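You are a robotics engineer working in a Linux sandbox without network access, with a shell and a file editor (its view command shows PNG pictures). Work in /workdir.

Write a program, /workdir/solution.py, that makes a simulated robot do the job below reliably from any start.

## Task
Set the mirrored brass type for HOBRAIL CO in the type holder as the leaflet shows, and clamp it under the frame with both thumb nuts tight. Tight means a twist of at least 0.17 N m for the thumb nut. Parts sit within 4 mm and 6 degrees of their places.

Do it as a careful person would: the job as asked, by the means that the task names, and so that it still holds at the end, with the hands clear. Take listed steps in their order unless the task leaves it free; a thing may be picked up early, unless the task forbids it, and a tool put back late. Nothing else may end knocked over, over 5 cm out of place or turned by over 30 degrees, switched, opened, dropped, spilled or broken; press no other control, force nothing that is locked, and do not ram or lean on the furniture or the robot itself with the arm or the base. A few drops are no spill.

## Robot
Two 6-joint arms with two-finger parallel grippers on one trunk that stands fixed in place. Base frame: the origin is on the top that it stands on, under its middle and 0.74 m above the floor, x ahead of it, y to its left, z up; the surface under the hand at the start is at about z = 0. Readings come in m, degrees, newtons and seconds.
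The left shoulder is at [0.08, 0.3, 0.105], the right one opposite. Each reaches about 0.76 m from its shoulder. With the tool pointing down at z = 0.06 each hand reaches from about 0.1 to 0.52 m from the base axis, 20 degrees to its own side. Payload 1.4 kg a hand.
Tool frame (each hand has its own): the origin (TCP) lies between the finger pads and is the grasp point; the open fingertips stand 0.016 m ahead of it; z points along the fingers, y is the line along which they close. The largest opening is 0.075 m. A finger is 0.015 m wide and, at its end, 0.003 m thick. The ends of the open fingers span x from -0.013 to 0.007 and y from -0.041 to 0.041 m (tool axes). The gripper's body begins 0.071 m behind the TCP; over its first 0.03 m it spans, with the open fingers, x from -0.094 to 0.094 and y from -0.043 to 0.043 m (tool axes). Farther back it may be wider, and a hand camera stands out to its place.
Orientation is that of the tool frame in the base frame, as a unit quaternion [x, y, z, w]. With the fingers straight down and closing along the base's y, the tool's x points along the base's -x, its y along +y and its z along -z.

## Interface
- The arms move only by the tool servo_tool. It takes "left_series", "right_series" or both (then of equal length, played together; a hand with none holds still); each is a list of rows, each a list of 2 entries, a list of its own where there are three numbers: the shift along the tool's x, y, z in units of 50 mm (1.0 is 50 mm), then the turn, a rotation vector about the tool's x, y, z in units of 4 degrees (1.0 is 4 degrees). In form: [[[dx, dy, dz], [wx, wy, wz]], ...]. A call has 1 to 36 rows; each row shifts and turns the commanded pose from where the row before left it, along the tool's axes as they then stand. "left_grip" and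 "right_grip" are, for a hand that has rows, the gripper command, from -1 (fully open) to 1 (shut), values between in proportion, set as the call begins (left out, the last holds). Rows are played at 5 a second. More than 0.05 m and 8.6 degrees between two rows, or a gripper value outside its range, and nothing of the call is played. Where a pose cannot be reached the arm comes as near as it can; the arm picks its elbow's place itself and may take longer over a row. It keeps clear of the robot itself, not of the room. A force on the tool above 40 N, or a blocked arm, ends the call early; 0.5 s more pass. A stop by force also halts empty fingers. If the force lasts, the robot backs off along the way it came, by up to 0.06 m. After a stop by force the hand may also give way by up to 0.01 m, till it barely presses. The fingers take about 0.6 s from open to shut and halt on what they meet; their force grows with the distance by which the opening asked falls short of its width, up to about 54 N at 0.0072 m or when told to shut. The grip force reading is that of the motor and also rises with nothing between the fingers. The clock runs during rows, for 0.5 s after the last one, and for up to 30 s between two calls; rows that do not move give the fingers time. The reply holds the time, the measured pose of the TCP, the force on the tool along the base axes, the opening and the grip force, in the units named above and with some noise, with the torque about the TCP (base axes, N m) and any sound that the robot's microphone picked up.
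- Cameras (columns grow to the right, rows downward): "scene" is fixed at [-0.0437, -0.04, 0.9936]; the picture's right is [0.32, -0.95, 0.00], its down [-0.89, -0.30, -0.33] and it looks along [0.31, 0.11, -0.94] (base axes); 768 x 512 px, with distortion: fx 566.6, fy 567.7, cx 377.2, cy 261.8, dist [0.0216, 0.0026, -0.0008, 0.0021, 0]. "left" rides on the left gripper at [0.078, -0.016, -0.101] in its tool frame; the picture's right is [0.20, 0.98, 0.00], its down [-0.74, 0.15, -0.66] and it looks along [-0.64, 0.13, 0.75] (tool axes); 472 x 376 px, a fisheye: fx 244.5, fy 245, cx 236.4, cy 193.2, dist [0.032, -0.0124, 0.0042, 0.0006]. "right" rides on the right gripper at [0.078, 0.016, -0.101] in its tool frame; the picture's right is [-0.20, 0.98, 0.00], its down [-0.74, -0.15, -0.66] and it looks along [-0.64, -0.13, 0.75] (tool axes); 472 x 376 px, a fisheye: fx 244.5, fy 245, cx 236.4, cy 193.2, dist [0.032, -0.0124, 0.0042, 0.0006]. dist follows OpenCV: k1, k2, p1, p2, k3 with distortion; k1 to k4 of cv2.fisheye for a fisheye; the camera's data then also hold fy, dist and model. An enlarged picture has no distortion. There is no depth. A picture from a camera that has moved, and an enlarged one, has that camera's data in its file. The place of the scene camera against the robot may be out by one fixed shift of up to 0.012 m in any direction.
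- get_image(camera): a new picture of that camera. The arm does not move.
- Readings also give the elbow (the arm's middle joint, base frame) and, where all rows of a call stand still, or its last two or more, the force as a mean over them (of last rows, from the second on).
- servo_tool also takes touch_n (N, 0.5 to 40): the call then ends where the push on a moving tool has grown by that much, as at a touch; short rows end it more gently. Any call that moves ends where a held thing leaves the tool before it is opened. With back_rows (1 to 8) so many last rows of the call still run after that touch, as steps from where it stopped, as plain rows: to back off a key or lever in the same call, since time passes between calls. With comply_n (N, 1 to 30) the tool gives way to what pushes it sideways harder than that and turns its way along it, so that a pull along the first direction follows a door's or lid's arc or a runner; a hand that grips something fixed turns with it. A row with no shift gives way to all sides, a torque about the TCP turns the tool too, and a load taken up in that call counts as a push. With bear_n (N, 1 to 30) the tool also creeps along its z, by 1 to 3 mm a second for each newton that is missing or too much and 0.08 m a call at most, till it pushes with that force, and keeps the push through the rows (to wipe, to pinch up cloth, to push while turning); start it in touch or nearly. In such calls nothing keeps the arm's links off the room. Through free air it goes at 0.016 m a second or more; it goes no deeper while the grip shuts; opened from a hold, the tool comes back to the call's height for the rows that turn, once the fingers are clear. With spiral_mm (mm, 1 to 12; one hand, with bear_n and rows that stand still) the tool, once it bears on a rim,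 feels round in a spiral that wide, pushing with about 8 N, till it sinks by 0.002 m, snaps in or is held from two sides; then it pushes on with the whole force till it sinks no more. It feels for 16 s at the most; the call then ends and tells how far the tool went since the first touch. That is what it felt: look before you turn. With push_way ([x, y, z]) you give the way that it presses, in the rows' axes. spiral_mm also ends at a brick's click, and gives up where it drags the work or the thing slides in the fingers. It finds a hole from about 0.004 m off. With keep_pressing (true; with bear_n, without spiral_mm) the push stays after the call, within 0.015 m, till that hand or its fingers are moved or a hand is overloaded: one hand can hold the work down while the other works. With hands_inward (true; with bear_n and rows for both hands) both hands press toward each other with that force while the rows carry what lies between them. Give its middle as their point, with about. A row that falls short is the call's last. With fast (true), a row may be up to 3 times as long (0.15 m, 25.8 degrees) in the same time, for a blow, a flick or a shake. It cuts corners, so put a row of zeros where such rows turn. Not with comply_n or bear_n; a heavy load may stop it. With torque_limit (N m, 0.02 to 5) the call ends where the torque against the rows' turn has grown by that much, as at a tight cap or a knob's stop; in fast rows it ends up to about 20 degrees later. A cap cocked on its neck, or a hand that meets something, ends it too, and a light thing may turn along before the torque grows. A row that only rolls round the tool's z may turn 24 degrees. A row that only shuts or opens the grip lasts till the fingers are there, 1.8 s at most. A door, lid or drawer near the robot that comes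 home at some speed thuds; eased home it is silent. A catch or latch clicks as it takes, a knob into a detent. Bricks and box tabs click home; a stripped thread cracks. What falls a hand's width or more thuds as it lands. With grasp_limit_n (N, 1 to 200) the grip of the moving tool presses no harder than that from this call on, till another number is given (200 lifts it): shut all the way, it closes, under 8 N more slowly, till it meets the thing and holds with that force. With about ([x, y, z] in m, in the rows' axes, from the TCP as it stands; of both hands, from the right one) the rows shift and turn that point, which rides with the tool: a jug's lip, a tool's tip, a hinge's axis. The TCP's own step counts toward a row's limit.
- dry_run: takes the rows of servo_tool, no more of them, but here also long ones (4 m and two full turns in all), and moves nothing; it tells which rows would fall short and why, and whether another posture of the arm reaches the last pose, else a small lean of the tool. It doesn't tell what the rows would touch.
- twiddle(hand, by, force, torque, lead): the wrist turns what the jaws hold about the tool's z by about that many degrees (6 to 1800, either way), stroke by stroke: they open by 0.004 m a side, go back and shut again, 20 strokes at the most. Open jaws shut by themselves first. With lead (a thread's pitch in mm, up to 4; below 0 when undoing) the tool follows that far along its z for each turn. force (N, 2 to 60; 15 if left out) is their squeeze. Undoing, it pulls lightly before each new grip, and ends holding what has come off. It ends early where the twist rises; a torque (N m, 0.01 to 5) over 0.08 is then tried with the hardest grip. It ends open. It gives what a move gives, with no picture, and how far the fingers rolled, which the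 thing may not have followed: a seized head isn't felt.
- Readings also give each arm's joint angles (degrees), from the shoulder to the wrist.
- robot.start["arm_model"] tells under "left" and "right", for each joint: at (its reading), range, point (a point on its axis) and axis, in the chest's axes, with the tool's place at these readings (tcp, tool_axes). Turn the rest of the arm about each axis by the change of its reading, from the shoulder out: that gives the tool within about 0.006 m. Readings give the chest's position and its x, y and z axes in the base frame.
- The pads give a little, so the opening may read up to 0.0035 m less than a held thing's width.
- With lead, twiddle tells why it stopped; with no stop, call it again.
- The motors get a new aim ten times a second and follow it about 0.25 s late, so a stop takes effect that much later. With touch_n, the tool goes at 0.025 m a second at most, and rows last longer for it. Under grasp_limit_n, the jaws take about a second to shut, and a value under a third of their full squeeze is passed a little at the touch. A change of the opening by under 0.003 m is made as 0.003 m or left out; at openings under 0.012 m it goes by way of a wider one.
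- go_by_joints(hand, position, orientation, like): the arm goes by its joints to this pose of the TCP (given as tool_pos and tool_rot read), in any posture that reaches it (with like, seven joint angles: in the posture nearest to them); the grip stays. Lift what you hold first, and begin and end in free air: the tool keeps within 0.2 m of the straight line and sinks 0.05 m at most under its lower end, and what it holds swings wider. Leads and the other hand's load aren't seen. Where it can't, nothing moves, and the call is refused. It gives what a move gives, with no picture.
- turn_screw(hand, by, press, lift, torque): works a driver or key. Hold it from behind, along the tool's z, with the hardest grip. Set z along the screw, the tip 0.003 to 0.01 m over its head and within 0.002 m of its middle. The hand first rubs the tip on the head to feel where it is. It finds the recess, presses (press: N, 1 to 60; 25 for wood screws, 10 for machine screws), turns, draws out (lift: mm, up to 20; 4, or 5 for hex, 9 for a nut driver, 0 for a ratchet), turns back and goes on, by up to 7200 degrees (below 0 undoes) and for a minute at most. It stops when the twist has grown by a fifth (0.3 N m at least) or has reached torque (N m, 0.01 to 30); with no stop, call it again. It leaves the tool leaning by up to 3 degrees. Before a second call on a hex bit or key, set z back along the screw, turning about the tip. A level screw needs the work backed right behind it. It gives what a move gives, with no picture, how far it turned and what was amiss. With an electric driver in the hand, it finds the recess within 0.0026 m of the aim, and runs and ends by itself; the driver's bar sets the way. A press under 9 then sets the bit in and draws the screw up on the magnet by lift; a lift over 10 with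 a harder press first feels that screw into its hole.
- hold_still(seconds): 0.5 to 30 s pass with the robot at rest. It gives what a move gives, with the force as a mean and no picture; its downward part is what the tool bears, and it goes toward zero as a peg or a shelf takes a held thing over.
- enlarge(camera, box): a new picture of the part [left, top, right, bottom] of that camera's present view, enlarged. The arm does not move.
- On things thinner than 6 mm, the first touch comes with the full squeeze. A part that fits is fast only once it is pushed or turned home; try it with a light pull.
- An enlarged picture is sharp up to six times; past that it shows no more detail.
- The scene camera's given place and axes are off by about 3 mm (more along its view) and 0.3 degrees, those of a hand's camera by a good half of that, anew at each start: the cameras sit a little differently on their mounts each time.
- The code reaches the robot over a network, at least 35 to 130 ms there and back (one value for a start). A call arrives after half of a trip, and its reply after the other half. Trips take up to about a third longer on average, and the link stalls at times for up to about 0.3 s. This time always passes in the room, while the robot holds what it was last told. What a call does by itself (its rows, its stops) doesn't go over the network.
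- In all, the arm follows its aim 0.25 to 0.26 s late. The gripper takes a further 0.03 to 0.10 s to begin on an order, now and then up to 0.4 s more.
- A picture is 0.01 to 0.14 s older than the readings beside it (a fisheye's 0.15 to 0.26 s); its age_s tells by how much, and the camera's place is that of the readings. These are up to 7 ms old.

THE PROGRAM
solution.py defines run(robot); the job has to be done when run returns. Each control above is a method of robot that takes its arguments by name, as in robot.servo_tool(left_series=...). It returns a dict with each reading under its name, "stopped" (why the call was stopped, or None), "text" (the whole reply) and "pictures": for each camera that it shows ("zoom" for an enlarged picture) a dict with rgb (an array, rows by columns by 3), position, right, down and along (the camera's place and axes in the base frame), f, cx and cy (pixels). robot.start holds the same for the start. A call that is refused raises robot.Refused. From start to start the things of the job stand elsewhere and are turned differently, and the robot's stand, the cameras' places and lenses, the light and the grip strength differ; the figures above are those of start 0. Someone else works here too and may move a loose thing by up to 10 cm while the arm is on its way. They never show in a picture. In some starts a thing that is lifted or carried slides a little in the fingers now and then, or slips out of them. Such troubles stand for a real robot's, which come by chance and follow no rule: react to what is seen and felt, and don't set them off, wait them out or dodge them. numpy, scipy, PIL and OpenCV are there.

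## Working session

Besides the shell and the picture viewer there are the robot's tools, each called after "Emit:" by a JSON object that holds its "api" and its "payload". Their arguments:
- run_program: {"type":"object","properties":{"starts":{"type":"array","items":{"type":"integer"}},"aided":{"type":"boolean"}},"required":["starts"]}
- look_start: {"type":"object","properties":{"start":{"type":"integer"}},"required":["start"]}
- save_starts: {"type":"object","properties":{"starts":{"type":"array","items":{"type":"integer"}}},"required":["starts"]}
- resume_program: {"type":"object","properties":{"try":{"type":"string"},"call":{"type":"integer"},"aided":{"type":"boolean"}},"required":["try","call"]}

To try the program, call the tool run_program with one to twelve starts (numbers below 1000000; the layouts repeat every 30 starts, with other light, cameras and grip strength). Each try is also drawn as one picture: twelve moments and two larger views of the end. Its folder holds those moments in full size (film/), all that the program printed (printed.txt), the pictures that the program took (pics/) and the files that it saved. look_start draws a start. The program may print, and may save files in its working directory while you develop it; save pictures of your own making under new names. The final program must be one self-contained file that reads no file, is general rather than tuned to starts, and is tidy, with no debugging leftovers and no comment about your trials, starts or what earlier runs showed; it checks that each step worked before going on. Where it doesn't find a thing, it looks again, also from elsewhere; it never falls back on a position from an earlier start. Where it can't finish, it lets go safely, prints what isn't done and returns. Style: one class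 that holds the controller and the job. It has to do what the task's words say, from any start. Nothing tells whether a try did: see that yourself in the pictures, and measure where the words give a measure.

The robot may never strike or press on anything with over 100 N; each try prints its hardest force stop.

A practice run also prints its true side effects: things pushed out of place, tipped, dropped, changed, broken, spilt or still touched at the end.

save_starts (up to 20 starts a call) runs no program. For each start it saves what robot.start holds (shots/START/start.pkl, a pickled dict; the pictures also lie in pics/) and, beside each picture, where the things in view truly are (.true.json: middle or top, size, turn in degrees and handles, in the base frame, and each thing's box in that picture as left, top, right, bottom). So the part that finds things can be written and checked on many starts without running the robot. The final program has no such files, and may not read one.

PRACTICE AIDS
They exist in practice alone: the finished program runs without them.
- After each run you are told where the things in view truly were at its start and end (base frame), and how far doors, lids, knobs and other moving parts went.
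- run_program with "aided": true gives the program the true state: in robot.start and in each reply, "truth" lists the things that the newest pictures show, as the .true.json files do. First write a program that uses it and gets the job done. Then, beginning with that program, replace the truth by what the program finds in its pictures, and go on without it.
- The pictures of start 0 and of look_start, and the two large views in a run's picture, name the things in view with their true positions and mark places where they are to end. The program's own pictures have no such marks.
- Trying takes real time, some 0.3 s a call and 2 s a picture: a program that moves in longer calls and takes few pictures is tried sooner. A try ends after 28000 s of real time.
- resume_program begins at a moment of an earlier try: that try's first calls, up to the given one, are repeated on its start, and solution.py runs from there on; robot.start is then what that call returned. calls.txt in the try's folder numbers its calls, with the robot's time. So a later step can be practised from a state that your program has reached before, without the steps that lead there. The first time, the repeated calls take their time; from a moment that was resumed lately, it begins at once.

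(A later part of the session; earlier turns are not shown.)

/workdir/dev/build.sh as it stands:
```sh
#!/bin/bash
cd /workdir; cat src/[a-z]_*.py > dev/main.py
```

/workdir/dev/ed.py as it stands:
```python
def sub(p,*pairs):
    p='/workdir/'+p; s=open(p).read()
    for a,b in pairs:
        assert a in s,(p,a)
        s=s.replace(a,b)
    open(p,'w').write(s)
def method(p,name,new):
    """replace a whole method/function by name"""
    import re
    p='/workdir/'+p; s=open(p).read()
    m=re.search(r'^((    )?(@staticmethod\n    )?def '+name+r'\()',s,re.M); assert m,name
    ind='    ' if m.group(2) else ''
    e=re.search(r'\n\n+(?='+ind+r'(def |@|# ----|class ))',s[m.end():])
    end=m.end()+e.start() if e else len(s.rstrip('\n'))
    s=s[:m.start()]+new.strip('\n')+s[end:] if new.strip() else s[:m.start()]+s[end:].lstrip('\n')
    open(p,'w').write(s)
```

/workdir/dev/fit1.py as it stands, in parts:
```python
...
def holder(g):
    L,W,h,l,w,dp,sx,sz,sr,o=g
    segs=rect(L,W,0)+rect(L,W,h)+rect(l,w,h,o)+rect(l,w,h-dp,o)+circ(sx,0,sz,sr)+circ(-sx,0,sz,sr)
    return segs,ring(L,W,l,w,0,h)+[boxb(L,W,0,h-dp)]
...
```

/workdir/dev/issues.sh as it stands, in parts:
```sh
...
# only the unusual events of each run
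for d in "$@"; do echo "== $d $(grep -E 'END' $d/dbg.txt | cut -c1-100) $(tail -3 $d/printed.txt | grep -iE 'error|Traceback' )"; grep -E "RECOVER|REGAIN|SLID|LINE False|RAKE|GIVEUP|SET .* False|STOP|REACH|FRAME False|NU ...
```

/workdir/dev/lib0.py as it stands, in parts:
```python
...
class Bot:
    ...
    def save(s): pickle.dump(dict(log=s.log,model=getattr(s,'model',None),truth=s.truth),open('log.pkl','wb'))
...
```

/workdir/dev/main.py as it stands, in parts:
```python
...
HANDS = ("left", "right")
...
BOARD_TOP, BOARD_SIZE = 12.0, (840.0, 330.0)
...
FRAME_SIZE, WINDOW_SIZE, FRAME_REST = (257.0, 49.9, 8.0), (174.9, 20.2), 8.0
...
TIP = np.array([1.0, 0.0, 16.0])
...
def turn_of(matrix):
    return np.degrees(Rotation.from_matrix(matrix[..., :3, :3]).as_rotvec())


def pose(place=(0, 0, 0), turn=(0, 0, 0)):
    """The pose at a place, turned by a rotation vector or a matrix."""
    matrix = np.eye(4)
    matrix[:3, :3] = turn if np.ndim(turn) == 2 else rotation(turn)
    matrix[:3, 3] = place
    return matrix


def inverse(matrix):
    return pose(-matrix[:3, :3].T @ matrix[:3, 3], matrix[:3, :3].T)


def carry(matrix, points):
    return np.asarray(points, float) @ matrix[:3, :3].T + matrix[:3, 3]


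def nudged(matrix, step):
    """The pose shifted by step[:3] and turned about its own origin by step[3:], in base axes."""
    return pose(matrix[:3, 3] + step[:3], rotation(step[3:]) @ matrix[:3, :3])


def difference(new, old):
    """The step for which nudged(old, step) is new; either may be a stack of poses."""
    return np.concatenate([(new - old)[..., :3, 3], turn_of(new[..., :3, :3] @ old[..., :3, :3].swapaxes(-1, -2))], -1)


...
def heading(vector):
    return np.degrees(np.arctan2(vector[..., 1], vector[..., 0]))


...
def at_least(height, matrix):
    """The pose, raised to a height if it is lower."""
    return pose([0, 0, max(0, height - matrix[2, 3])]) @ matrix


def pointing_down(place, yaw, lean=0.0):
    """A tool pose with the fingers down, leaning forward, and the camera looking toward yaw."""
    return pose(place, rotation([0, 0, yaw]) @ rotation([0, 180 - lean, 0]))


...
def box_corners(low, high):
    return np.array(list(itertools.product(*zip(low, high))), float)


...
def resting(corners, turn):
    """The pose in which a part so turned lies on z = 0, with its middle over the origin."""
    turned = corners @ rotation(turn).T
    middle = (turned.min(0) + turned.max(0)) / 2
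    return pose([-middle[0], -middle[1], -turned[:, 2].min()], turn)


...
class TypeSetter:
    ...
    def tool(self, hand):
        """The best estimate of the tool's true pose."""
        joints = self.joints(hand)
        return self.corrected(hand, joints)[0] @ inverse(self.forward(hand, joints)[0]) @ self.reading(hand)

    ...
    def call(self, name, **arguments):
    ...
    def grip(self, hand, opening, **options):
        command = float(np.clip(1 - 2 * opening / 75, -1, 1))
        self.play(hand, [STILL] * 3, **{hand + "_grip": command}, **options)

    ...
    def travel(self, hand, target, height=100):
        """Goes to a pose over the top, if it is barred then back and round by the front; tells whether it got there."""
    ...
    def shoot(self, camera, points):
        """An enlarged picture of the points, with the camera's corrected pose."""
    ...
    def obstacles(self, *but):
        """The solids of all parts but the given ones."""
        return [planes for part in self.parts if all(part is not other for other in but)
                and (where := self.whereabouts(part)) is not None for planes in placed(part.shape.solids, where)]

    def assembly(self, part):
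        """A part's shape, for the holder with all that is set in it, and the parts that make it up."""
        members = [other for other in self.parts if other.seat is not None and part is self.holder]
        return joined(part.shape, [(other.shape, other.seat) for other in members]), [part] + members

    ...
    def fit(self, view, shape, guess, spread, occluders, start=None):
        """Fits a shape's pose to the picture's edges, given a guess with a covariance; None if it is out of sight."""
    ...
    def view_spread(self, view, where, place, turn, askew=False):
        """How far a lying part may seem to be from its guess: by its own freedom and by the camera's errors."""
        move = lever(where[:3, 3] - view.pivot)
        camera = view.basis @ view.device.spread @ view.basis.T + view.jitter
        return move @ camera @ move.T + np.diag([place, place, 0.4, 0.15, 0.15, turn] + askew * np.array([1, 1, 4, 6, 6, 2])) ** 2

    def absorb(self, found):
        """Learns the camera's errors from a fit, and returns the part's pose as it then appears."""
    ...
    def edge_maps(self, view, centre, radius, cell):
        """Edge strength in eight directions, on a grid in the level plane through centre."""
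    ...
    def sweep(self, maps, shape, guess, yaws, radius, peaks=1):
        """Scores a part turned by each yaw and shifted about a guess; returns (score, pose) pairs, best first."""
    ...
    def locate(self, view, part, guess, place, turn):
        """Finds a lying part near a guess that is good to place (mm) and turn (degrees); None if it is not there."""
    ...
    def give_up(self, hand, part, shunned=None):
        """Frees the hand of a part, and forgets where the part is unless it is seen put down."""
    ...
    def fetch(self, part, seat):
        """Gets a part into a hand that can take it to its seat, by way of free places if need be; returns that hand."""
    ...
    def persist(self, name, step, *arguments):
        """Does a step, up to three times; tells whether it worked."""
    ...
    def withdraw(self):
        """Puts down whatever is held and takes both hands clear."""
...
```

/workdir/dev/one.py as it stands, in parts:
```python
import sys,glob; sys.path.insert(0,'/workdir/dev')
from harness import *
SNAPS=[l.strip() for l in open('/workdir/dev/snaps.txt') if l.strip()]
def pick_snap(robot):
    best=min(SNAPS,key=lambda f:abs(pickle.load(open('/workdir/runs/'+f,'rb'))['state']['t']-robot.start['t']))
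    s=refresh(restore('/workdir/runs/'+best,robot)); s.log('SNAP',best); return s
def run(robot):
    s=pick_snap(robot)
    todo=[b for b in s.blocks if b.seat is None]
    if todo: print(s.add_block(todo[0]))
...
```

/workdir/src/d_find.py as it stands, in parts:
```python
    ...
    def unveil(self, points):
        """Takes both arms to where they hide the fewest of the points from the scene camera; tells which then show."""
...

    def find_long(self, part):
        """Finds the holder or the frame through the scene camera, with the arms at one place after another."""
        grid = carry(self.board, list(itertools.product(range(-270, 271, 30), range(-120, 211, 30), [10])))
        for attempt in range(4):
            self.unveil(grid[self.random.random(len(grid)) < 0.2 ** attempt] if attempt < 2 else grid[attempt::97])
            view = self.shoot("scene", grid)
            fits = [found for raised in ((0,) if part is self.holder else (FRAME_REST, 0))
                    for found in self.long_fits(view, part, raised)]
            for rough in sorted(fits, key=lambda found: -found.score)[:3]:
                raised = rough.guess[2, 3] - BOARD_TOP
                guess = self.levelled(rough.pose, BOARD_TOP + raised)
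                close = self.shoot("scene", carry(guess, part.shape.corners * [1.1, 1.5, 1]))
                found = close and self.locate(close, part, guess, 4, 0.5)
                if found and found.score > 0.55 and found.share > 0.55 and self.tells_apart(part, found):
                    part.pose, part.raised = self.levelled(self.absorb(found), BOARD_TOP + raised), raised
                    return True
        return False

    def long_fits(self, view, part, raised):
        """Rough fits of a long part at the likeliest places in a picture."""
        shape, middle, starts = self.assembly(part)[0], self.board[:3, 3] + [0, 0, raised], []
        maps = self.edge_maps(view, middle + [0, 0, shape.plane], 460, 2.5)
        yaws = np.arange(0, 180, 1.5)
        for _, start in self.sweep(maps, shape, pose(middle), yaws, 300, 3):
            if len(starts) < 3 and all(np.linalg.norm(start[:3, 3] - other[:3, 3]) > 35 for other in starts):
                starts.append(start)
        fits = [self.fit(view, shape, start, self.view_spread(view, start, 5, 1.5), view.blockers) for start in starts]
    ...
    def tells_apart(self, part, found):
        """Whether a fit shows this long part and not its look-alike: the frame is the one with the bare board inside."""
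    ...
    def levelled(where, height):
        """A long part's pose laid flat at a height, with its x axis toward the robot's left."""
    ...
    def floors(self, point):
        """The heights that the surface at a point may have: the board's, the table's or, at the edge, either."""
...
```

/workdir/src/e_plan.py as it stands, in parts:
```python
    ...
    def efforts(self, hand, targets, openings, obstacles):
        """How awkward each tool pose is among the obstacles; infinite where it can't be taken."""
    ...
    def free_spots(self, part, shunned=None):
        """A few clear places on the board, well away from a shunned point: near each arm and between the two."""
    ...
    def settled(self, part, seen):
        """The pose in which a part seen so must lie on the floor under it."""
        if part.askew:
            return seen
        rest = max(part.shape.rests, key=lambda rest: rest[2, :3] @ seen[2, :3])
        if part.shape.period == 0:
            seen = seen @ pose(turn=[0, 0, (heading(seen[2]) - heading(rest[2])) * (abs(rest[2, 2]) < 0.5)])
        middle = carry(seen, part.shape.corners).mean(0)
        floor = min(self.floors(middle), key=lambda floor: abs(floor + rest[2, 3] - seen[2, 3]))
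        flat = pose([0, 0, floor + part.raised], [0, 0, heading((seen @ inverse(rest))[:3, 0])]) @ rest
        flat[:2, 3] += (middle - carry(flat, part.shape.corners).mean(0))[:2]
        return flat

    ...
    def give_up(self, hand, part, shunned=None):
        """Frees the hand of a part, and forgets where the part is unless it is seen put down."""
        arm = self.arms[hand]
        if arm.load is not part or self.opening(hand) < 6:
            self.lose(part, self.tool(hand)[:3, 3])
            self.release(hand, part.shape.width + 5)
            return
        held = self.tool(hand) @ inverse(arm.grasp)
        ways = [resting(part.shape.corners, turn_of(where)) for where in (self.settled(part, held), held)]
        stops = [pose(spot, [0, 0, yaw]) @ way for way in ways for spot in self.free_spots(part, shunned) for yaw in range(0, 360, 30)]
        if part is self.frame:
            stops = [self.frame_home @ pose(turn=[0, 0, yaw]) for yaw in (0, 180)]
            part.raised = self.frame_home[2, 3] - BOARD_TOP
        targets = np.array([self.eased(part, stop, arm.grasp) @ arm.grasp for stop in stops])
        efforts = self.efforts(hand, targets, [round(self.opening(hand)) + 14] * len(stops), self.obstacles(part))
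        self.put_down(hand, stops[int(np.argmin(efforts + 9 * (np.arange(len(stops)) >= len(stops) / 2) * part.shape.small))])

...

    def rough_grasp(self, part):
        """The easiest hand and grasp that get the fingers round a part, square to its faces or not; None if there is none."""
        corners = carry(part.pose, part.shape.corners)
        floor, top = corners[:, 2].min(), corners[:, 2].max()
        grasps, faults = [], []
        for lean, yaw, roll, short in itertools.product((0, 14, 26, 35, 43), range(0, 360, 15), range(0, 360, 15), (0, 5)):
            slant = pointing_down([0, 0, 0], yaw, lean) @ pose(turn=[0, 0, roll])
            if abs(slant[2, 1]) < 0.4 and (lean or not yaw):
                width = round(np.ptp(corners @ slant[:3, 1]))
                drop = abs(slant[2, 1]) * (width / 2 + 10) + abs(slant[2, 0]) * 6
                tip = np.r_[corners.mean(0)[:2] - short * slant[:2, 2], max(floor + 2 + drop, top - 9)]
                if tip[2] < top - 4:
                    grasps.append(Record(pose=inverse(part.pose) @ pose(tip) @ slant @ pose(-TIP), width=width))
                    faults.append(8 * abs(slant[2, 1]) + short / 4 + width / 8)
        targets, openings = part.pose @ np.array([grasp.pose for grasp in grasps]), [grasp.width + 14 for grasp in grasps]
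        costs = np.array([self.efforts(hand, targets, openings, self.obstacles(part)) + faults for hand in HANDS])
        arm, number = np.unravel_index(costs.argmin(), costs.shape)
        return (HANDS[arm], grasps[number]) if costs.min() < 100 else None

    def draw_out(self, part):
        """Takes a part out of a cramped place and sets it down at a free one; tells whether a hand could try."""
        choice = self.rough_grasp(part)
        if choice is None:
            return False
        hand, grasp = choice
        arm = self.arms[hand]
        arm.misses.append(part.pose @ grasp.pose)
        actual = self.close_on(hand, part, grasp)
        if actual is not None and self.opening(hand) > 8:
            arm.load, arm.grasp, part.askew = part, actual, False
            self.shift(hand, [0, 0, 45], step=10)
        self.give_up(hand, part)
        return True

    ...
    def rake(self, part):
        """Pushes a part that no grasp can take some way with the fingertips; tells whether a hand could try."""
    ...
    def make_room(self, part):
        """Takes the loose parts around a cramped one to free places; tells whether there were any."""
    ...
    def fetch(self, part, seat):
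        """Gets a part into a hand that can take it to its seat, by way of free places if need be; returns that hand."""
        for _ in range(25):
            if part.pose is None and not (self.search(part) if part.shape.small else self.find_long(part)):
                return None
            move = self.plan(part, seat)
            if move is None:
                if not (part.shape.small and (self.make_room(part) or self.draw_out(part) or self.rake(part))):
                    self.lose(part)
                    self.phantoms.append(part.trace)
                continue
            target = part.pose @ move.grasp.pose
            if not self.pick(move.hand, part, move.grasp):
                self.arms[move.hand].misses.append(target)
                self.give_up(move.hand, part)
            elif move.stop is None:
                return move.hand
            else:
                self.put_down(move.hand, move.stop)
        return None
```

```bash
cd /workdir && grep -E "DROP|inspect|spot|PLAN|GIVEUP|RAKE|SET|SEARCH|LINE|RECOVER|STOP|REACH" runs/043_start18/dbg.txt | sed -E 's/array\(//g; s/ +/ /g; s/\.([], ])/\1/g' | cut -c1-150
```

```text
[253 t=398] PLAN A [213 337 12] ('left', 1, [ 0, 0, -1]), None) 0.0s
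[270 t=419] DROP A [371 133 20]
[271 t=419] SEARCH ['A']
[271 t=419] inspect [352 133 12] False
[295 t=437] inspect [352 133 12] True
[299 t=464] spot 77 left [('A', [375, 133], 1, 1.4)] askew
[299 t=464] SEARCHED True 37s [('A', (375, 133, 1)), ('I', (310, -124, 1)), ('L', (324, 193, 1)), ('_', (283, 340, 1)), ('C', (185, -167, 1)), ('O', (
[299 t=464] PLAN A [375 133 26] ('left', 1, [ 0, 0, -1]), None) 0.0s
[337 t=509] REACH as the arm can: row 1 (row 1: the arm can't take that pose from this posture; short by 0.0 m and 3.0 degrees)
[338 t=511] SET A left True
[340 t=512] LINE True H 1.8,0.6(0.2) O 1.8,0.8(-0.1) B 1.9,0.7(-0.1) R 1.9,0.3(0.7) A 7.4,0.5(5.4)
[340 t=512] PLAN I [ 310 -124 12] ('right', 1, [-0.26, 0 , -0.97]), None) 0.1s
[357 t=544] DROP I [374 133 20]
[358 t=544] SEARCH ['I']
[358 t=544] inspect [352 126 12] False
[383 t=571] inspect [352 126 12] True
[387 t=593] spot 118 left [('I', [373, 155], 0, 1.23)] askew
[387 t=593] SEARCHED True 32s [('I', (373, 155, 0)), ('L', (324, 193, 1)), ('_', (283, 340, 1)), ('C', (185, -167, 1)), ('O', (310, 442, 1)), ('nut', 
[387 t=593] PLAN I [373 155 27] None 20.4s
[398 t=629] GIVEUP left L w 17.9
[405 t=641] spot 119 left [('L', [242, 482], 1, 1.37)] upright
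[424 t=660] GIVEUP left nut w 22.9
[431 t=670] spot 121 left [('nut', [347, 363], 1, 1.2)] upright
[448 t=688] GIVEUP left nut w 22.9
[455 t=697] spot 123 left [('nut', [257, 406], 1, 1.26)] upright
[455 t=697] PLAN I [373 155 27] None 21.6s
[469 t=736] GIVEUP left I w 17.9
[476 t=749] spot 126 left [('I', [321, 286], 0, 1.21)] flat
[476 t=749] RAKE drawn out True
[476 t=749] PLAN I [321 286 18] ('left', 1, [ 1, 0, -0]), ([328, 267, 18]), [-1, 0, 0]))) 22.4s
[485 t=785] GIVEUP left I w 20.8
[487 t=788] SEARCH ['I']
[487 t=788] inspect [314 267 12] False
[490 t=792] spot 128 left [('I', [318, 287], 0, 1.14)] flat
[490 t=792] SEARCHED True 2s [('I', (318, 287, 0)), ('L', (242, 482, 1)), ('_', (283, 340, 1)), ('C', (185, -167, 1)), ('O', (310, 442, 1)), ('nut', (
[490 t=792] PLAN I [318 287 18] ('left', 2, [1, 0, 0]), ([330, 273, 18]), [-1, 0, 0]))) 22.3s
[508 t=839] spot 130 left [('I', [329, 273], 0, 1.3)] flat
[508 t=839] PLAN I [329 273 18] ('left', 1, [ 0.79, 0 , -0.61]), ([317, 273, 12]), [0, 0, 1]))) 3.3s
[526 t=870] spot 131 left [('I', [315, 274], 1, 1.45)] upright
[526 t=870] PLAN I [315 274 12] ('left', 1, [ 0, 0, -1]), None) 0.1s
[557 t=909] SET I left True
[559 t=910] LINE True H 0.2,0.6(0.2) O 0.3,0.7(-0.1) B 0.3,0.8(-0.1) R 0.3,0.2(0.7) A 0.4,0.4(0.4) I 3.6,0.7(3.4)
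[559 t=910] PLAN L [242 482 12] ('left', 1, [ 0, 0, -1]), None) 0.0s
[572 t=932] DROP L [378 114 20]
[573 t=932] SEARCH ['L']
[573 t=932] inspect [360 120 12] False
[596 t=946] inspect [360 120 12] True
[600 t=970] spot 173 left [('L', [381, 105], 1, 1.27)] askew
[600 t=970] SEARCHED True 37s [('L', (381, 105, 1)), ('_', (283, 340, 1)), ('C', (185, -167, 1)), ('O', (310, 442, 1)), ('nut', (347, 363, 1)), ('nut'
[600 t=970] PLAN L [381 105 23] ('left', 0, [ 0 , -0.61, -0.79]), ([242, 483, 12]), [0, 0, 1]))) 3.2s
[619 t=1005] spot 174 left [('L', [243, 482], 1, 1.39)] upright
[619 t=1005] PLAN L [243 482 12] ('left', 1, [ 0, 0, -1]), None) 0.0s
[651 t=1045] SET L left False
[669 t=1064] SET L left True
[671 t=1066] LINE True H 0.2,0.6(0.2) O 0.3,0.7(-0.1) B 0.3,0.8(-0.1) R 0.3,0.2(-0.3) A 0.4,0.3(0.4) I 0.4,0.5(0.4) L 0.5,0.7(0.3)
[671 t=1066] PLAN _ [283 340 12] ('left', 1, [ 0, 0, -1]), None) 0.1s
[685 t=1094] DROP _ [372 168 20]
[686 t=1094] SEARCH ['_']
[686 t=1094] inspect [354 173 12] False
[689 t=1098] spot 177 left [('_', [328, 161], -1, 1.12)] flat
[689 t=1098] SEARCHED True 2s [('_', (328, 161, -1)), ('C', (185, -167, 1)), ('O', (310, 442, 1)), ('nut', (347, 363, 1)), ('nut', (257, 406, 1))]
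[689 t=1098] PLAN _ [328 161 35] ('left', 0, [ 0, -0, 1]), ([213, -72, 35]), [-0, 0, -1]))) 21.0s
[709 t=1145] spot 179 left [('_', [212, -74], -1, 1.07)] flat
[709 t=1145] PLAN _ [212 -74 35] ('right', 0, [ 0 , -0.61, 0.79]), ([223, -78, 24]), [ 0 , 1 , -0.1]))) 21.7s
[730 t=1207] spot 181 right [('_', [222, -78], 0, 1.27)] flat
[730 t=1207] PLAN _ [222 -78 24] ('left', 0, [ 0 , -0.79, -0.61]), ([242, 483, 12]), [0, 0, 1]))) 3.2s
[750 t=1249] spot 182 left [('_', [241, 482], 1, 1.36)] upright
[750 t=1249] PLAN _ [241 482 12] ('left', 1, [ 0, 0, -1]), None) 0.1s
[760 t=1264] STOP servo_tool stopped in row 5 (left hand): the held thing left the tool; the commanded pose is now the measured one
[760 t=1264] GIVEUP left _ w 0.0
[762 t=1266] SEARCH ['_']
[762 t=1266] inspect [237 479 12] False
[765 t=1270] spot 184 left [('_', [239, 480], 1, 1.3)] upright
[765 t=1270] SEARCHED True 2s [('_', (239, 480, 1)), ('C', (185, -167, 1)), ('O', (310, 442, 1)), ('nut', (347, 363, 1)), ('nut', (257, 406, 1))]
[765 t=1270] PLAN _ [239 480 12] ('left', 1, [ 0.26, 0 , -0.97]), None) 0.1s
[794 t=1309] SET _ left True
[796 t=1310] LINE True H 0.2,0.4(0.2) O 0.3,0.9(-0.1) B 0.3,0.5(-0.1) R 0.3,0.2(-0.3) A 0.4,0.2(0.4) I 0.4,0.5(0.4) L 0.5,0.6(0.3) _ 2.4,0.4(2.7)
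```

```bash
cd /workdir && for d in runs/039* runs/040*; do n=$(grep -E "PLAN frame" $d/dbg.txt | head -1 | sed -E 's/\[([0-9]+) .*/\1/'); echo $d $n $(ls $d/snap$n.pkl 2>/dev/null) $(grep -E "PLAN frame" $d/dbg.txt | head -1 | cut -c1-90) $(grep -E "LONG holder" $d/dbg.txt | head -1| cut -c1-60); done; cat runs/0[23]*/dbg.txt runs/04*/dbg.txt | grep -E "left the tool" | wc -l; grep -E -A1 "left the tool" runs/0[234]*/dbg.txt | grep GIVEUP | awk '{print $5}' | sort | uniq -c
```

```text
runs/039_start10 550 runs/039_start10/snap550.pkl [550 t=807] PLAN frame [356. 106. 20.] ('left', 1, array([ 0., 0., -1.]), None) 0.1s [6 t=11] LONG holder True [231. 87. 12.]
runs/039_start12 651 runs/039_start12/snap651.pkl [651 t=1005] PLAN frame [390. 100. 20.] ('left', 1, array([ 0., 0., -1.]), None) 0.1s [6 t=11] LONG holder True [286. 102. 12.]
runs/039_start13 602 runs/039_start13/snap602.pkl [602 t=877] PLAN frame [380. 102. 20.] ('left', 1, array([ 0., 0., -1.]), None) 0.1s [5 t=8] LONG holder True [212. 88. 12.]
runs/039_start8 626 runs/039_start8/snap626.pkl [626 t=929] PLAN frame [335. 30. 20.] ('left', 1, array([ 0., 0., -1.]), None) 0.1s [6 t=13] LONG holder True [171. 13. 12.]
runs/040_start15 509 runs/040_start15/snap509.pkl [509 t=791] PLAN frame [386. 192. 20.] ('left', 1, array([ 0., 0., -1.]), None) 0.1s [6 t=11] LONG holder True [267. 122. 12.]
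runs/040_start16 585 runs/040_start16/snap585.pkl [585 t=932] PLAN frame [335. 93. 20.] ('left', 1, array([ 0., 0., -1.]), None) 0.0s [5 t=8] LONG holder True [146. -49. 12.]
runs/040_start17 667 runs/040_start17/snap667.pkl [667 t=1056] PLAN frame [382. 85. 20.] ('left', 1, array([ 0., 0., -1.]), None) 0.1s [5 t=8] LONG holder True [277. 86. 12.]
runs/040_start18 501 runs/040_start18/snap501.pkl [501 t=711] PLAN frame [375. 94. 20.] ('left', 1, array([ 0., 0., -1.]), None) 0.1s [5 t=9] LONG holder True [231. 121. 12.]
runs/040_start19 620 runs/040_start19/snap620.pkl [620 t=991] PLAN frame [361. 80. 20.] ('left', 1, array([ 0., 0., -1.]), None) 0.2s [5 t=7] LONG holder True [219. -2. 12.]
runs/040_start2 590 runs/040_start2/snap590.pkl [590 t=989] PLAN frame [332. -27. 20.] ('right', 1, array([ 0., 0., -1.]), None) 0.1s [7 t=16] LONG holder True [226. -25. 12.]
21
```

```bash
cd /workdir && for d in runs/0[234]*; do grep -A3 "left the tool" $d/dbg.txt 2>/dev/null | grep GIVEUP | sed "s|^|$d |"; done | cut -c1-90; cat > dev/drop3.py <<'E'
import sys,glob; sys.path.insert(0,'/workdir/dev')
from one import *
def run(robot):
    s=pick_snap(robot); rng=np.random.default_rng(int(robot.start['t'])+int(open('/workdir/dev/seed.txt').read()))
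    f=s.frame
    h=s.fetch(f,pose([0,0,26])); arm=s.arms[h]
    a=at_least(115,s.tool(h)); b=s.holder.pose@pose([0,0,62])@arm.grasp
    k=float(open('/workdir/dev/frac.txt').read())
    s.travel(h,nudged(a,difference(at_least(115,b),a)*k),115)
    s.grip(h,56); s.grip(h,0)
    s.call('get_image',camera='scene')
    print('dropped',k,[(t['centre'],t['yaw'],t['tilt']) for t in s.truth if 'frame' in t['name']])
    s.give_up(h,f)
    t=s.state['t']; r=s.persist('x',s.add_frame); print(r,round(s.state['t']-t))
    s.withdraw()
E
cat >> dev/snaps.txt <<'E'
039_start10/snap550.pkl
039_start12/snap651.pkl
040_start16/snap585.pkl
040_start18/snap501.pkl
040_start15/snap509.pkl
E
echo 0.6 > dev/frac.txt; cp dev/drop3.py solution.py
```

```text
runs/026_start0 [170 t=275] GIVEUP right H w 1.1
runs/026_start0 [377 t=543] GIVEUP left R w 0.7
runs/026_start0 [545 t=732] GIVEUP left I w 0.0
runs/026_start0 [855 t=1154] GIVEUP right nut w 0.4
runs/026_start14 [141 t=260] GIVEUP left O w 0.0
runs/030_start0 [231 t=358] GIVEUP right B w 0.0
runs/030_start0 [750 t=1104] GIVEUP left nut w 0.4
runs/030_start14 [281 t=443] GIVEUP left A w 1.4
runs/036_start4 [177 t=300] GIVEUP right B w 0.0
runs/036_start4 [192 t=325] GIVEUP right B w 0.0
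runs/036_start7 [173 t=304] GIVEUP right B w 0.0
runs/036_start8 [214 t=474] GIVEUP right H w 0.0
runs/036_start8 [488 t=963] GIVEUP right B w 3.4
runs/039_start8 [207 t=344] GIVEUP right B w 0.2
runs/039_start8 [259 t=423] GIVEUP left R w 0.0
runs/041_start18 [312 t=498] GIVEUP left nut w 0.0
runs/043_start18 [760 t=1264] GIVEUP left _ w 0.0
```

Emit:
{"api": "resume_program", "payload": {"try": "040_start18", "call": 501, "aided": true}}

```text
start 18: the program ran to its end; ended at 2134 s after 1351 calls; force stops 0; side effects: none; picture: runs/044_start18/film.png
truly, at the start (base frame, m): type holder middle [0.236, 0.117, 0.03], turned 90.0 degrees; letter h block middle [0.325, -0.237, 0.024], turned -13.0 degrees; letter o block middle [0.316, 0.438, 0.024], turned 35.0 degrees; letter b block middle [0.465, -0.207, 0.024], turned 84.0 degrees; letter r block middle [0.366, 0.399, 0.024], turned 83.0 degrees; letter a block middle [0.22, 0.333, 0.024], turned -79.0 degrees; letter i block middle [0.316, -0.124, 0.024], turned -169.0 degrees; letter l block middle [0.33, 0.189, 0.024], turned 38.0 degrees; spacer block middle [0.29, 0.335, 0.024], turned -90.0 degrees; letter c block middle [0.191, -0.168, 0.024], turned 178.0 degrees; letter o block middle [0.477, 0.218, 0.024], turned 8.0 degrees; clamp frame middle [0.38, 0.09, 0.024], turned -90.0 degrees; thumb nut middle [0.406, 0.246, 0.02], turned -80.0 degrees; thumb nut middle [0.436, 0.093, 0.02], turned -27.0 degrees; type board middle [0.345, 0.09, 0.01], turned -90.0 degrees; blue t-shirt middle [0.282, -0.519, 0.032], its own corners (two of the hem, then the upper outer ends) [[0.361, -0.515, 0.001], [0.289, -0.523, 0.001], [0.233, -0.421, 0.001], [0.337, -0.596, 0.001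]], the middle of its top edge [0.198, -0.497, 0.005], 20% lying open
truly, at the end (base frame, m): type holder middle [0.236, 0.117, 0.03], turned 90.0 degrees; letter h block middle [0.236, 0.039, 0.036], turned 90.0 degrees; letter o block middle [0.316, 0.438, 0.024], turned 35.0 degrees; letter b block middle [0.236, 0.076, 0.036], turned -90.0 degrees; letter r block middle [0.236, 0.093, 0.036], turned -90.0 degrees; letter a block middle [0.237, 0.112, 0.036], turned -91.0 degrees; letter i block middle [0.237, 0.129, 0.036], turned -91.0 degrees; letter l block middle [0.237, 0.142, 0.036], turned -91.0 degrees; spacer block middle [0.236, 0.156, 0.036], turned 90.0 degrees; letter c block middle [0.236, 0.18, 0.039], turned -90.0 degrees; letter o block middle [0.236, 0.058, 0.036], turned -90.0 degrees; clamp frame middle [0.236, 0.116, 0.047], turned -90.0 degrees; thumb nut middle [0.406, 0.246, 0.02], turned -80.0 degrees; thumb nut middle [0.436, 0.093, 0.02], turned -26.0 degrees; blue t-shirt middle [0.282, -0.519, 0.032], its own corners (two of the hem, then the upper outer ends) [[0.361, -0.515, 0.001], [0.289, -0.523, 0.001], [0.233, -0.421, 0.001], [0.337, -0.596, 0.001]], the middle of its top edge [0.198, -0.497, 0.005], 20% lying open
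dropped 0.6 [([0.36, 0.091, 0.024], -89.0, 0)]
False 1390
```

```bash
cd /workdir && head -30 runs/044_start18/dbg.txt | cut -c1-170; sed -n '499,503p' runs/040_start18/calls.txt | cut -c1-150; head -3 runs/044_start18/calls.txt | cut -c1-200; grep -E "SET|LINE" runs/040_start18/dbg.txt | tail -5 | cut -c1-200
```

```text
[501 t=710] SNAP 040_start18/snap501.pkl
[501 t=710] PLAN frame [375.  94.  20.] ('left', 1, array([ 0.,  0., -1.]), None) 0.1s
[504 t=715] 227 locate left frame sc 0.78 sh 0.58 st 1.9 [ 1.5  2.4 -0.1 -0.7 -0.3  0.1] err [-3.41  6.05] yaw 0.3 tz 0.024 tilt 0
[506 t=717] 228 locate left frame sc 0.83 sh 0.54 st 1.3 [ 0.3 -0.7  1.1 -0.4 -0.2 -0.1] err [-3.17  5.36] yaw 0.2 tz 0.024 tilt 0
[508 t=718] 229 locate left frame sc 0.79 sh 0.52 st 1.1 [-0.6 -1.   0.8 -0.4 -0.1 -0.1] err [-3.81  4.45] yaw 0.1 tz 0.024 tilt 0
[510 t=719] 230 locate left frame sc 0.72 sh 0.50 st 1.8 [-0.2 -0.9  0.1 -0.7 -0.2  0.1] err [-4.03  3.59] yaw 0.2 tz 0.024 tilt 0
[512 t=720] 231 locate left frame sc 0.73 sh 0.49 st 1.3 [ 0.   0.1 -0.2 -0.5 -0.2 -0. ] err [-4.02  3.75] yaw 0.2 tz 0.024 tilt 0
[514 t=722] 232 locate left frame sc 0.73 sh 0.49 st 0.9 [-0.1 -0.1  0.3 -0.3 -0.1 -0.1] err [-4.13  3.66] yaw 0.0 tz 0.024 tilt 0
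[516 t=723] 233 locate left frame sc 0.72 sh 0.48 st 1.7 [ 0.5 -1.   0.2 -0.7 -0.2  0.2] err [-3.65  2.7 ] yaw 0.2 tz 0.024 tilt 0
[520 t=727] 234 fit left frame sc 0.84 sh 0.44 st 1.8 [ 0.2  1.9  1.3 -0.5 -0.2 -0.4] err [-4.29  5.4 ] yaw -0.1 tz 0.063 tilt 1
[520 t=727] 235 fit x5 left frame sc 0.81 sh 0.46 st 1.1 [ 0.2  1.9  1.3 -0.6 -0.2 -0.4] err [-4.28  5.39] yaw -0.1 tz 0.063 tilt 1
[520 t=727]    load True w 49.4 F 56.3 in tool [-10.96   0.2   14.75] [-0.18 -0.83  0.42]
[521 t=729] STOP servo_tool stopped in row 6 (left hand): the held thing left the tool; the commanded pose is now the measured one
[524 t=732] GIVEUP left frame w 0.0
[530 t=745] 236 locate scene frame sc 0.80 sh 1.00 st 1.2 [-0.4 -0.8  0.7  0.2  0.   0. ] err [-4.96  3.75] yaw -0.0 tz 0.024 tilt 0
[530 t=745] LONG frame True [355.  95.  20.]
[530 t=745] PLAN frame [355.  95.  20.] ('left', 1, array([ 0.,  0., -1.]), None) 0.1s
[533 t=755] 237 locate left frame sc 0.78 sh 0.57 st 1.8 [ 0.7  1.9 -0.6 -0.7 -0.2 -0.1] err [-4.27  5.61] yaw -0.1 tz 0.024 tilt 0
[535 t=757] 238 locate left frame sc 0.78 sh 0.56 st 2.3 [ 1.2 -0.2  0.5 -1.  -0.2  0.1] err [-3.09  5.44] yaw 0.0 tz 0.024 tilt 0
[537 t=759] 239 locate left frame sc 0.73 sh 0.51 st 2.1 [ 0.1 -2.7 -0.1 -0.8 -0.2  0.1] err [-3.04  2.84] yaw 0.2 tz 0.024 tilt 0
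[539 t=760] 240 locate left frame sc 0.72 sh 0.48 st 1.4 [-0.5 -1.3 -0.1 -0.6 -0.2 -0.2] err [-3.61  1.67] yaw 0.0 tz 0.024 tilt 0
[541 t=762] 241 locate left frame sc 0.75 sh 0.51 st 1.9 [-0.6  2.4  0.6 -0.7 -0.2 -0.1] err [-4.21  4.12] yaw -0.1 tz 0.024 tilt 0
[543 t=763] 242 locate left frame sc 0.75 sh 0.51 st 1.4 [ 0.2  0.5  0.4 -0.6 -0.2  0.1] err [-3.97  4.61] yaw -0.0 tz 0.024 tilt 0
[545 t=764] 243 locate left frame sc 0.73 sh 0.49 st 1.7 [ 1.1  1.1  0.2 -0.7 -0.2  0.1] err [-2.86  5.71] yaw 0.1 tz 0.024 tilt 0
[549 t=768] 244 fit left frame sc 0.70 sh 0.46 st 1.1 [ 0.1 -0.4  1.3 -1.1 -0.2 -0.2] err [-4.11  5.  ] yaw -0.1 tz 0.063 tilt 0
[549 t=768] 245 fit x9 left frame sc 0.73 sh 0.46 st 2.6 [ 0.2 -9.8  1.8 -0.5 -0.1 -0.3] err [-4.04 -4.43] yaw -0.2 tz 0.063 tilt 0
[549 t=768]    load True w 49.4 F 57.3 in tool [-20.06  -0.02  15.32] [-0.1  -0.91  0.26]
[551 t=771] 246 fit left frame sc 0.76 sh 0.45 st 0.7 [ 0.1 -0.8 -0.3 -0.2  0.2  0.1] err [-3.53 -5.3 ] yaw 0.4 tz 0.079 tilt 1
[551 t=771] 247 fit x7 left frame sc 0.77 sh 0.45 st 0.9 [ 0.1  3.2 -0.3 -0.3  0.2  0.1] err [-3.57 -1.34] yaw 0.4 tz 0.079 tilt 1
[551 t=771]    load True w 49.4 F 57.8 in tool [-20.86   0.11  15.62] [ 0.09 -1.14  0.15]
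499 709.7 s servo_tool
500 711.1 s servo_tool
501 711.1 s enlarge
502 712.9 s servo_tool
503 715.6 s servo_tool
1 5.3 s servo_tool
2 8.9 s servo_tool
3 9.0 s enlarge
[435 t=639] SET C left True
[437 t=640] LINE True H 0.2,0.6(0.2) O 0.3,0.8(-0.1) B 0.3,0.8(-0.1) R 0.3,0.5(-0.3) A 0.4,0.6(0.4) I 0.4,0.7(-0.6) L 0.5,0.5(0.3) _ 0.5,0.1(-0.3) C 0.5,0.2(1.5)
[473 t=685] SET O left False
[499 t=710] SET O left True
[501 t=711] LINE True H 0.2,0.6(0.2) O 0.3,0.8(-0.1) B 0.3,0.8(-0.1) R 0.3,0.3(-0.3) A 0.4,0.5(0.4) I 0.4,-0.1(-0.6) L 0.5,0.5(0.3) _ 0.5,0.1(-0.3) C 0.5,0.2(0.5) O 0.6,0.4(0.6)
```

```bash
cd /workdir && ls runs/044_start18/film | head -20; python3 -c "
from PIL import Image
im=Image.open('runs/044_start18/film.png'); print(im.size); im.thumbnail((1300,1300)); im.save('/tmp/f.png')"
```

```text
00_398s.png
01_470s.png
02_555s.png
03_649s.png
04_732s.png
05_857s.png
06_1000s.png
07_1170s.png
08_1372s.png
09_1604s.png
10_1878s.png
11_2134s.png
(1280, 1000)
```

View /tmp/f.png

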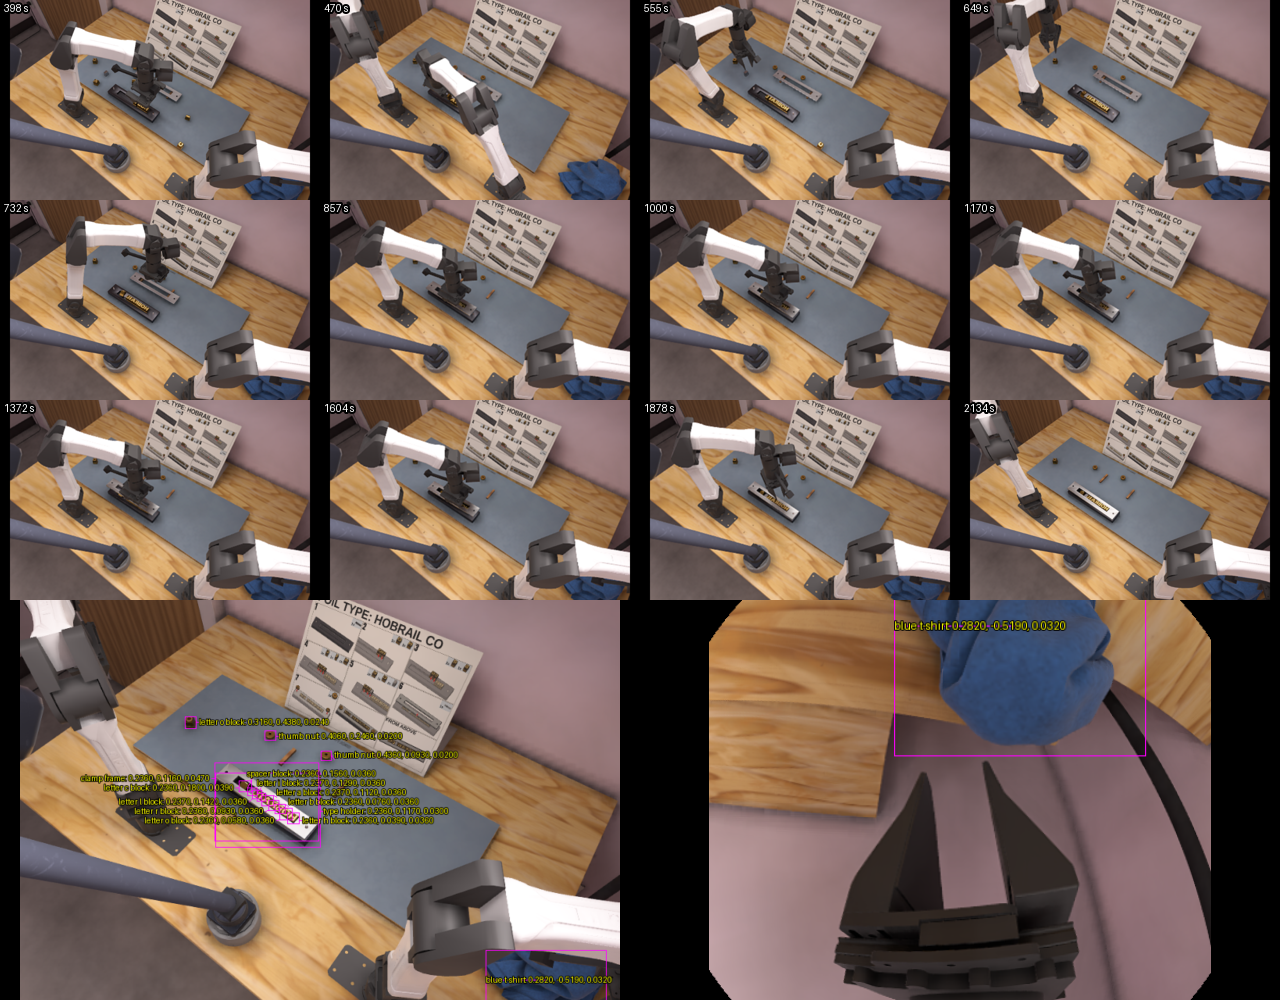

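```bash
cd /workdir && sed -i '/040_start18\/snap501/d' dev/snaps.txt && echo 0.85 > dev/frac.txt && cat dev/snaps.txt
```

```text
040_start18/snap253.pkl
039_start13/snap345.pkl
039_start10/snap550.pkl
039_start12/snap651.pkl
040_start16/snap585.pkl
040_start15/snap509.pkl
```

Emit:
{"api": "resume_program", "payload": {"try": "039_start10", "call": 550, "aided": true}}

```text
start 10: the program ran to its end; ended at 1248 s after 251 calls; force stops 0; side effects: none; picture: runs/045_start10/film.png
truly, at the start (base frame, m): type holder middle [0.239, 0.081, 0.03], turned -110.0 degrees; letter h block middle [0.319, -0.278, 0.024], turned 91.0 degrees; letter o block middle [0.267, 0.438, 0.024], turned -85.0 degrees; letter b block middle [0.413, -0.238, 0.024], turned 0.0 degrees; letter r block middle [0.345, 0.475, 0.024], turned 29.0 degrees; letter a block middle [0.219, 0.312, 0.024], turned -144.0 degrees; letter i block middle [0.466, -0.113, 0.024], turned 12.0 degrees; letter l block middle [0.352, -0.062, 0.024], turned -167.0 degrees; spacer block middle [0.172, 0.339, 0.024], turned -35.0 degrees; letter c block middle [0.181, -0.183, 0.024], turned 113.0 degrees; letter o block middle [0.331, 0.277, 0.024], turned -113.0 degrees; clamp frame middle [0.365, 0.1, 0.024], turned -90.0 degrees; thumb nut middle [0.45, 0.147, 0.02], turned -71.0 degrees; thumb nut middle [0.446, 0.215, 0.02], turned -72.0 degrees; type board middle [0.33, 0.1, 0.01], turned -90.0 degrees; blue t-shirt middle [0.282, -0.519, 0.032], its own corners (two of the hem, then the upper outer ends) [[0.361, -0.515, 0.001], [0.289, -0.523, 0.001], [0.233, -0.421, 0.001], [0.337, -0.596, 0.001]], the middle of its top edge [0.198, -0.497, 0.005], 20% lying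 open
truly, at the end (base frame, m): type holder middle [0.239, 0.08, 0.03], turned -110.0 degrees; letter h block middle [0.213, 0.007, 0.036], turned 70.0 degrees; letter o block middle [0.265, 0.151, 0.036], turned 71.0 degrees; letter b block middle [0.226, 0.042, 0.036], turned -110.0 degrees; letter r block middle [0.231, 0.057, 0.036], turned -110.0 degrees; letter a block middle [0.237, 0.075, 0.036], turned -110.0 degrees; letter i block middle [0.243, 0.091, 0.036], turned 70.0 degrees; letter l block middle [0.248, 0.103, 0.036], turned -110.0 degrees; spacer block middle [0.252, 0.116, 0.036], turned 70.0 degrees; letter c block middle [0.258, 0.132, 0.036], turned -110.0 degrees; letter o block middle [0.22, 0.025, 0.036], turned 70.0 degrees; clamp frame middle [0.275, 0.075, 0.033], turned -109.0 degrees; thumb nut middle [0.45, 0.147, 0.02], turned -71.0 degrees; thumb nut middle [0.446, 0.215, 0.02], turned -72.0 degrees; blue t-shirt middle [0.282, -0.519, 0.032], its own corners (two of the hem, then the upper outer ends) [[0.361, -0.515, 0.001], [0.289, -0.523, 0.001], [0.233, -0.421, 0.001], [0.337, -0.596, 0.001]], the middle of its top edge [0.198, -0.497, 0.005], 20% lying open
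dropped 0.85 [([0.275, 0.075, 0.033], -109.0, 46)]
False 407
```

```bash
cd /workdir && cp -r src dev/src_bak4 && python3 - <<'E'
import sys; sys.path.insert(0,'dev')
from ed import *
method('src/d_find.py','find_long','''
    def find_long(self, part):
        """Finds the holder or the frame through the scene camera, with the arms at one place after another."""
        grid = carry(self.board, list(itertools.product(range(-270, 271, 30), range(-120, 211, 30), [10])))
        part.askew = part.trace is not None
        ways = [(0, 0)] + [(FRAME_REST, 0)] * (part is self.frame) + [(28, 0), (12, 25), (12, -25), (18, 47), (18, -47)] * part.askew
        for attempt in range(4):
            self.unveil(grid[self.random.random(len(grid)) < 0.2 ** attempt] if attempt < 2 else grid[attempt::97])
            view = self.shoot("scene", grid)
            fits = [found for raised, roll in ways for found in self.long_fits(view, part, pose([0, 0, raised], [roll, 0, 0]))]
            finds = []
            for rough in sorted(fits, key=lambda found: -found.score)[:3]:
                guess = rough.pose if part.askew else self.levelled(rough.pose, rough.guess[2, 3])
                close = self.shoot("scene", carry(guess, part.shape.corners * [1.1, 1.5, 1]))
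                found = close and self.locate(close, part, guess, 4, 0.5)
                if found and found.score > 0.55 and found.share > 0.55 and (part.askew or self.tells_apart(part, found)):
                    finds.append(found)
                    if not part.askew:
                        break
            if finds:
                found = max(finds, key=lambda found: found.score)
                part.raised = found.guess[2, 3] - BOARD_TOP
                part.pose = self.settled(part, found.pose) if part.askew else self.levelled(self.absorb(found), found.guess[2, 3])
                return True
        return False
''')
method('src/d_find.py','long_fits','''
    def long_fits(self, view, part, way):
        """Rough fits of a long part, lying in a way on the board, at the likeliest places in a picture."""
        (shape, members), guess, starts = self.assembly(part), pose(self.board[:3, 3]) @ way, []
        maps = self.edge_maps(view, guess[:3, 3] + [0, 0, shape.plane], 460, 2.5)
        for _, start in self.sweep(maps, shape, guess, np.arange(0, 180, 1.5), 300, 3):
            if len(starts) < 3 and all(np.linalg.norm(start[:3, 3] - other[:3, 3]) > 35 for other in starts):
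                starts.append(start)
        occluders = view.blockers + self.obstacles(*members) * part.askew
        fits = [self.fit(view, shape, start, self.view_spread(view, start, 5, 1.5, part.askew), occluders) for start in starts]
        return [found for found in fits if found is not None and found.share > 0.5 * part.askew]
''')
sub('src/e_plan.py',
('''        if part.askew:
            return seen
''','''        if part.askew:
            corners = carry(seen, part.shape.corners)
            return pose([0, 0, max(0, min(self.floors(corners.mean(0))) - corners[:, 2].min())]) @ seen
'''),
('''        ways = [resting(part.shape.corners, turn_of(where)) for where in (self.settled(part, held), held)]
        stops = [pose(spot, [0, 0, yaw]) @ way for way in ways for spot in self.free_spots(part, shunned) for yaw in range(0, 360, 30)]
        if part is self.frame:
            stops = [self.frame_home @ pose(turn=[0, 0, yaw]) for yaw in (0, 180)]
            part.raised = self.frame_home[2, 3] - BOARD_TOP
''','''        ways = [resting(part.shape.corners, turn_of(where)) for where in (self.settled(part, held), held)]
        if part is self.frame:
            places = [self.frame_home @ pose(turn=[0, 0, yaw - heading(held[:3, 0])]) for yaw in (0, 180)]
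            part.raised = self.frame_home[2, 3] - BOARD_TOP
        else:
            places = [pose(spot, [0, 0, yaw]) for spot in self.free_spots(part, shunned) for yaw in range(0, 360, 30)]
        stops = [place @ way for way in ways for place in places]
'''),
('''efforts + 9 * (np.arange(len(stops)) >= len(stops) / 2) * part.shape.small))])''','''efforts + np.repeat([0, 9], len(places))))])'''),
('''                if not (part.shape.small and (self.make_room(part) or self.draw_out(part) or self.rake(part))):''',
'''                if not (self.make_room(part) or self.draw_out(part) or part.shape.small and self.rake(part)):'''),
('''            arm.load, arm.grasp, part.askew = part, actual, False
''','''            arm.load, arm.grasp, part.raised, part.askew = part, actual, 0.0, False
'''),
)
method('src/e_plan.py','rough_grasp','''
    def rough_grasp(self, part):
        """The easiest hand and grasp that get the fingers round a part, or a bar of the frame, square to its faces or not."""
        bars = [box_corners((-8, side * WINDOW_SIZE[1] / 2, 0), (8, side * FRAME_SIZE[1] / 2, FRAME_SIZE[2])) for side in (-1, 1)]
        handles, depth = ([part.shape.corners], 9) if part.shape.small else (bars, 13)
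        grasps, faults = [], []
        for handle, lean, yaw, roll, short in itertools.product(handles, (0, 14, 26, 35, 43), range(0, 360, 15), range(0, 360, 15), (0, 5)):
            slant = pointing_down([0, 0, 0], heading(part.pose[:3, 0]) + yaw, lean) @ pose(turn=[0, 0, roll])
            if abs(slant[2, 1]) < 0.4 and (lean or not yaw) and (part.shape.small or abs(slant[:3, 1] @ part.pose[:3, 0]) < 0.08):
                corners = carry(part.pose, handle)
                floor, top, width = corners[:, 2].min(), corners[:, 2].max(), round(np.ptp(corners @ slant[:3, 1]))
                drop = abs(slant[2, 1]) * (width / 2 + 10) + abs(slant[2, 0]) * 6
                tip = np.r_[corners.mean(0)[:2] - short * slant[:2, 2], max(floor + 2 + drop, top - depth)]
                if tip[2] < top - 4:
                    grasps.append(Record(pose=inverse(part.pose) @ pose(tip) @ slant @ pose(-TIP), width=width))
                    faults.append(8 * abs(slant[2, 1]) + short / 4 + width / 8)
        targets, openings = part.pose @ np.array([grasp.pose for grasp in grasps]), [grasp.width + 14 for grasp in grasps]
        costs = np.array([self.efforts(hand, targets, openings, self.obstacles(part)) + faults for hand in HANDS])
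        arm, number = np.unravel_index(costs.argmin(), costs.shape)
        return (HANDS[arm], grasps[number]) if costs.min() < 100 else None
''')
E
dev/build.sh; sed -i "s/    s.give_up(h,f)/    s.give_up(h,f); s.snapshot('lost.pkl')/" dev/drop3.py; cp dev/drop3.py solution.py
```

```text
(no output)
```

Emit:
{"api": "resume_program", "payload": {"try": "039_start10", "call": 550, "aided": true}}

```text
start 10: the program ran to its end; ended at 934 s after 83 calls; force stops 0; side effects: none; picture: runs/046_start10/film.png
truly, at the start (base frame, m): type holder middle [0.239, 0.081, 0.03], turned -110.0 degrees; letter h block middle [0.319, -0.278, 0.024], turned 91.0 degrees; letter o block middle [0.267, 0.438, 0.024], turned -85.0 degrees; letter b block middle [0.413, -0.238, 0.024], turned 0.0 degrees; letter r block middle [0.345, 0.475, 0.024], turned 29.0 degrees; letter a block middle [0.219, 0.312, 0.024], turned -144.0 degrees; letter i block middle [0.466, -0.113, 0.024], turned 12.0 degrees; letter l block middle [0.352, -0.062, 0.024], turned -167.0 degrees; spacer block middle [0.172, 0.339, 0.024], turned -35.0 degrees; letter c block middle [0.181, -0.183, 0.024], turned 113.0 degrees; letter o block middle [0.331, 0.277, 0.024], turned -113.0 degrees; clamp frame middle [0.365, 0.1, 0.024], turned -90.0 degrees; thumb nut middle [0.45, 0.147, 0.02], turned -71.0 degrees; thumb nut middle [0.446, 0.215, 0.02], turned -72.0 degrees; type board middle [0.33, 0.1, 0.01], turned -90.0 degrees; blue t-shirt middle [0.282, -0.519, 0.032], its own corners (two of the hem, then the upper outer ends) [[0.361, -0.515, 0.001], [0.289, -0.523, 0.001], [0.233, -0.421, 0.001], [0.337, -0.596, 0.001]], the middle of its top edge [0.198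, -0.497, 0.005], 20% lying open
truly, at the end (base frame, m): type holder middle [0.239, 0.08, 0.03], turned -110.0 degrees; letter h block middle [0.213, 0.007, 0.036], turned 70.0 degrees; letter o block middle [0.264, 0.151, 0.036], turned 71.0 degrees; letter b block middle [0.226, 0.042, 0.036], turned -110.0 degrees; letter r block middle [0.231, 0.057, 0.036], turned -110.0 degrees; letter a block middle [0.237, 0.075, 0.036], turned -110.0 degrees; letter i block middle [0.243, 0.091, 0.036], turned 70.0 degrees; letter l block middle [0.248, 0.103, 0.036], turned -110.0 degrees; spacer block middle [0.252, 0.116, 0.036], turned 70.0 degrees; letter c block middle [0.258, 0.132, 0.036], turned -109.0 degrees; letter o block middle [0.22, 0.025, 0.036], turned 70.0 degrees; clamp frame middle [0.24, 0.08, 0.038], turned -110.0 degrees; thumb nut middle [0.45, 0.147, 0.02], turned -71.0 degrees; thumb nut middle [0.446, 0.215, 0.02], turned -72.0 degrees; blue t-shirt middle [0.282, -0.519, 0.032], its own corners (two of the hem, then the upper outer ends) [[0.361, -0.515, 0.001], [0.289, -0.523, 0.001], [0.233, -0.421, 0.001], [0.337, -0.596, 0.001]], the middle of its top edge [0.198, -0.497, 0.005], 20% lying open
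dropped 0.85 [([0.274, 0.074, 0.033], -110.0, 46)]
True 94
```

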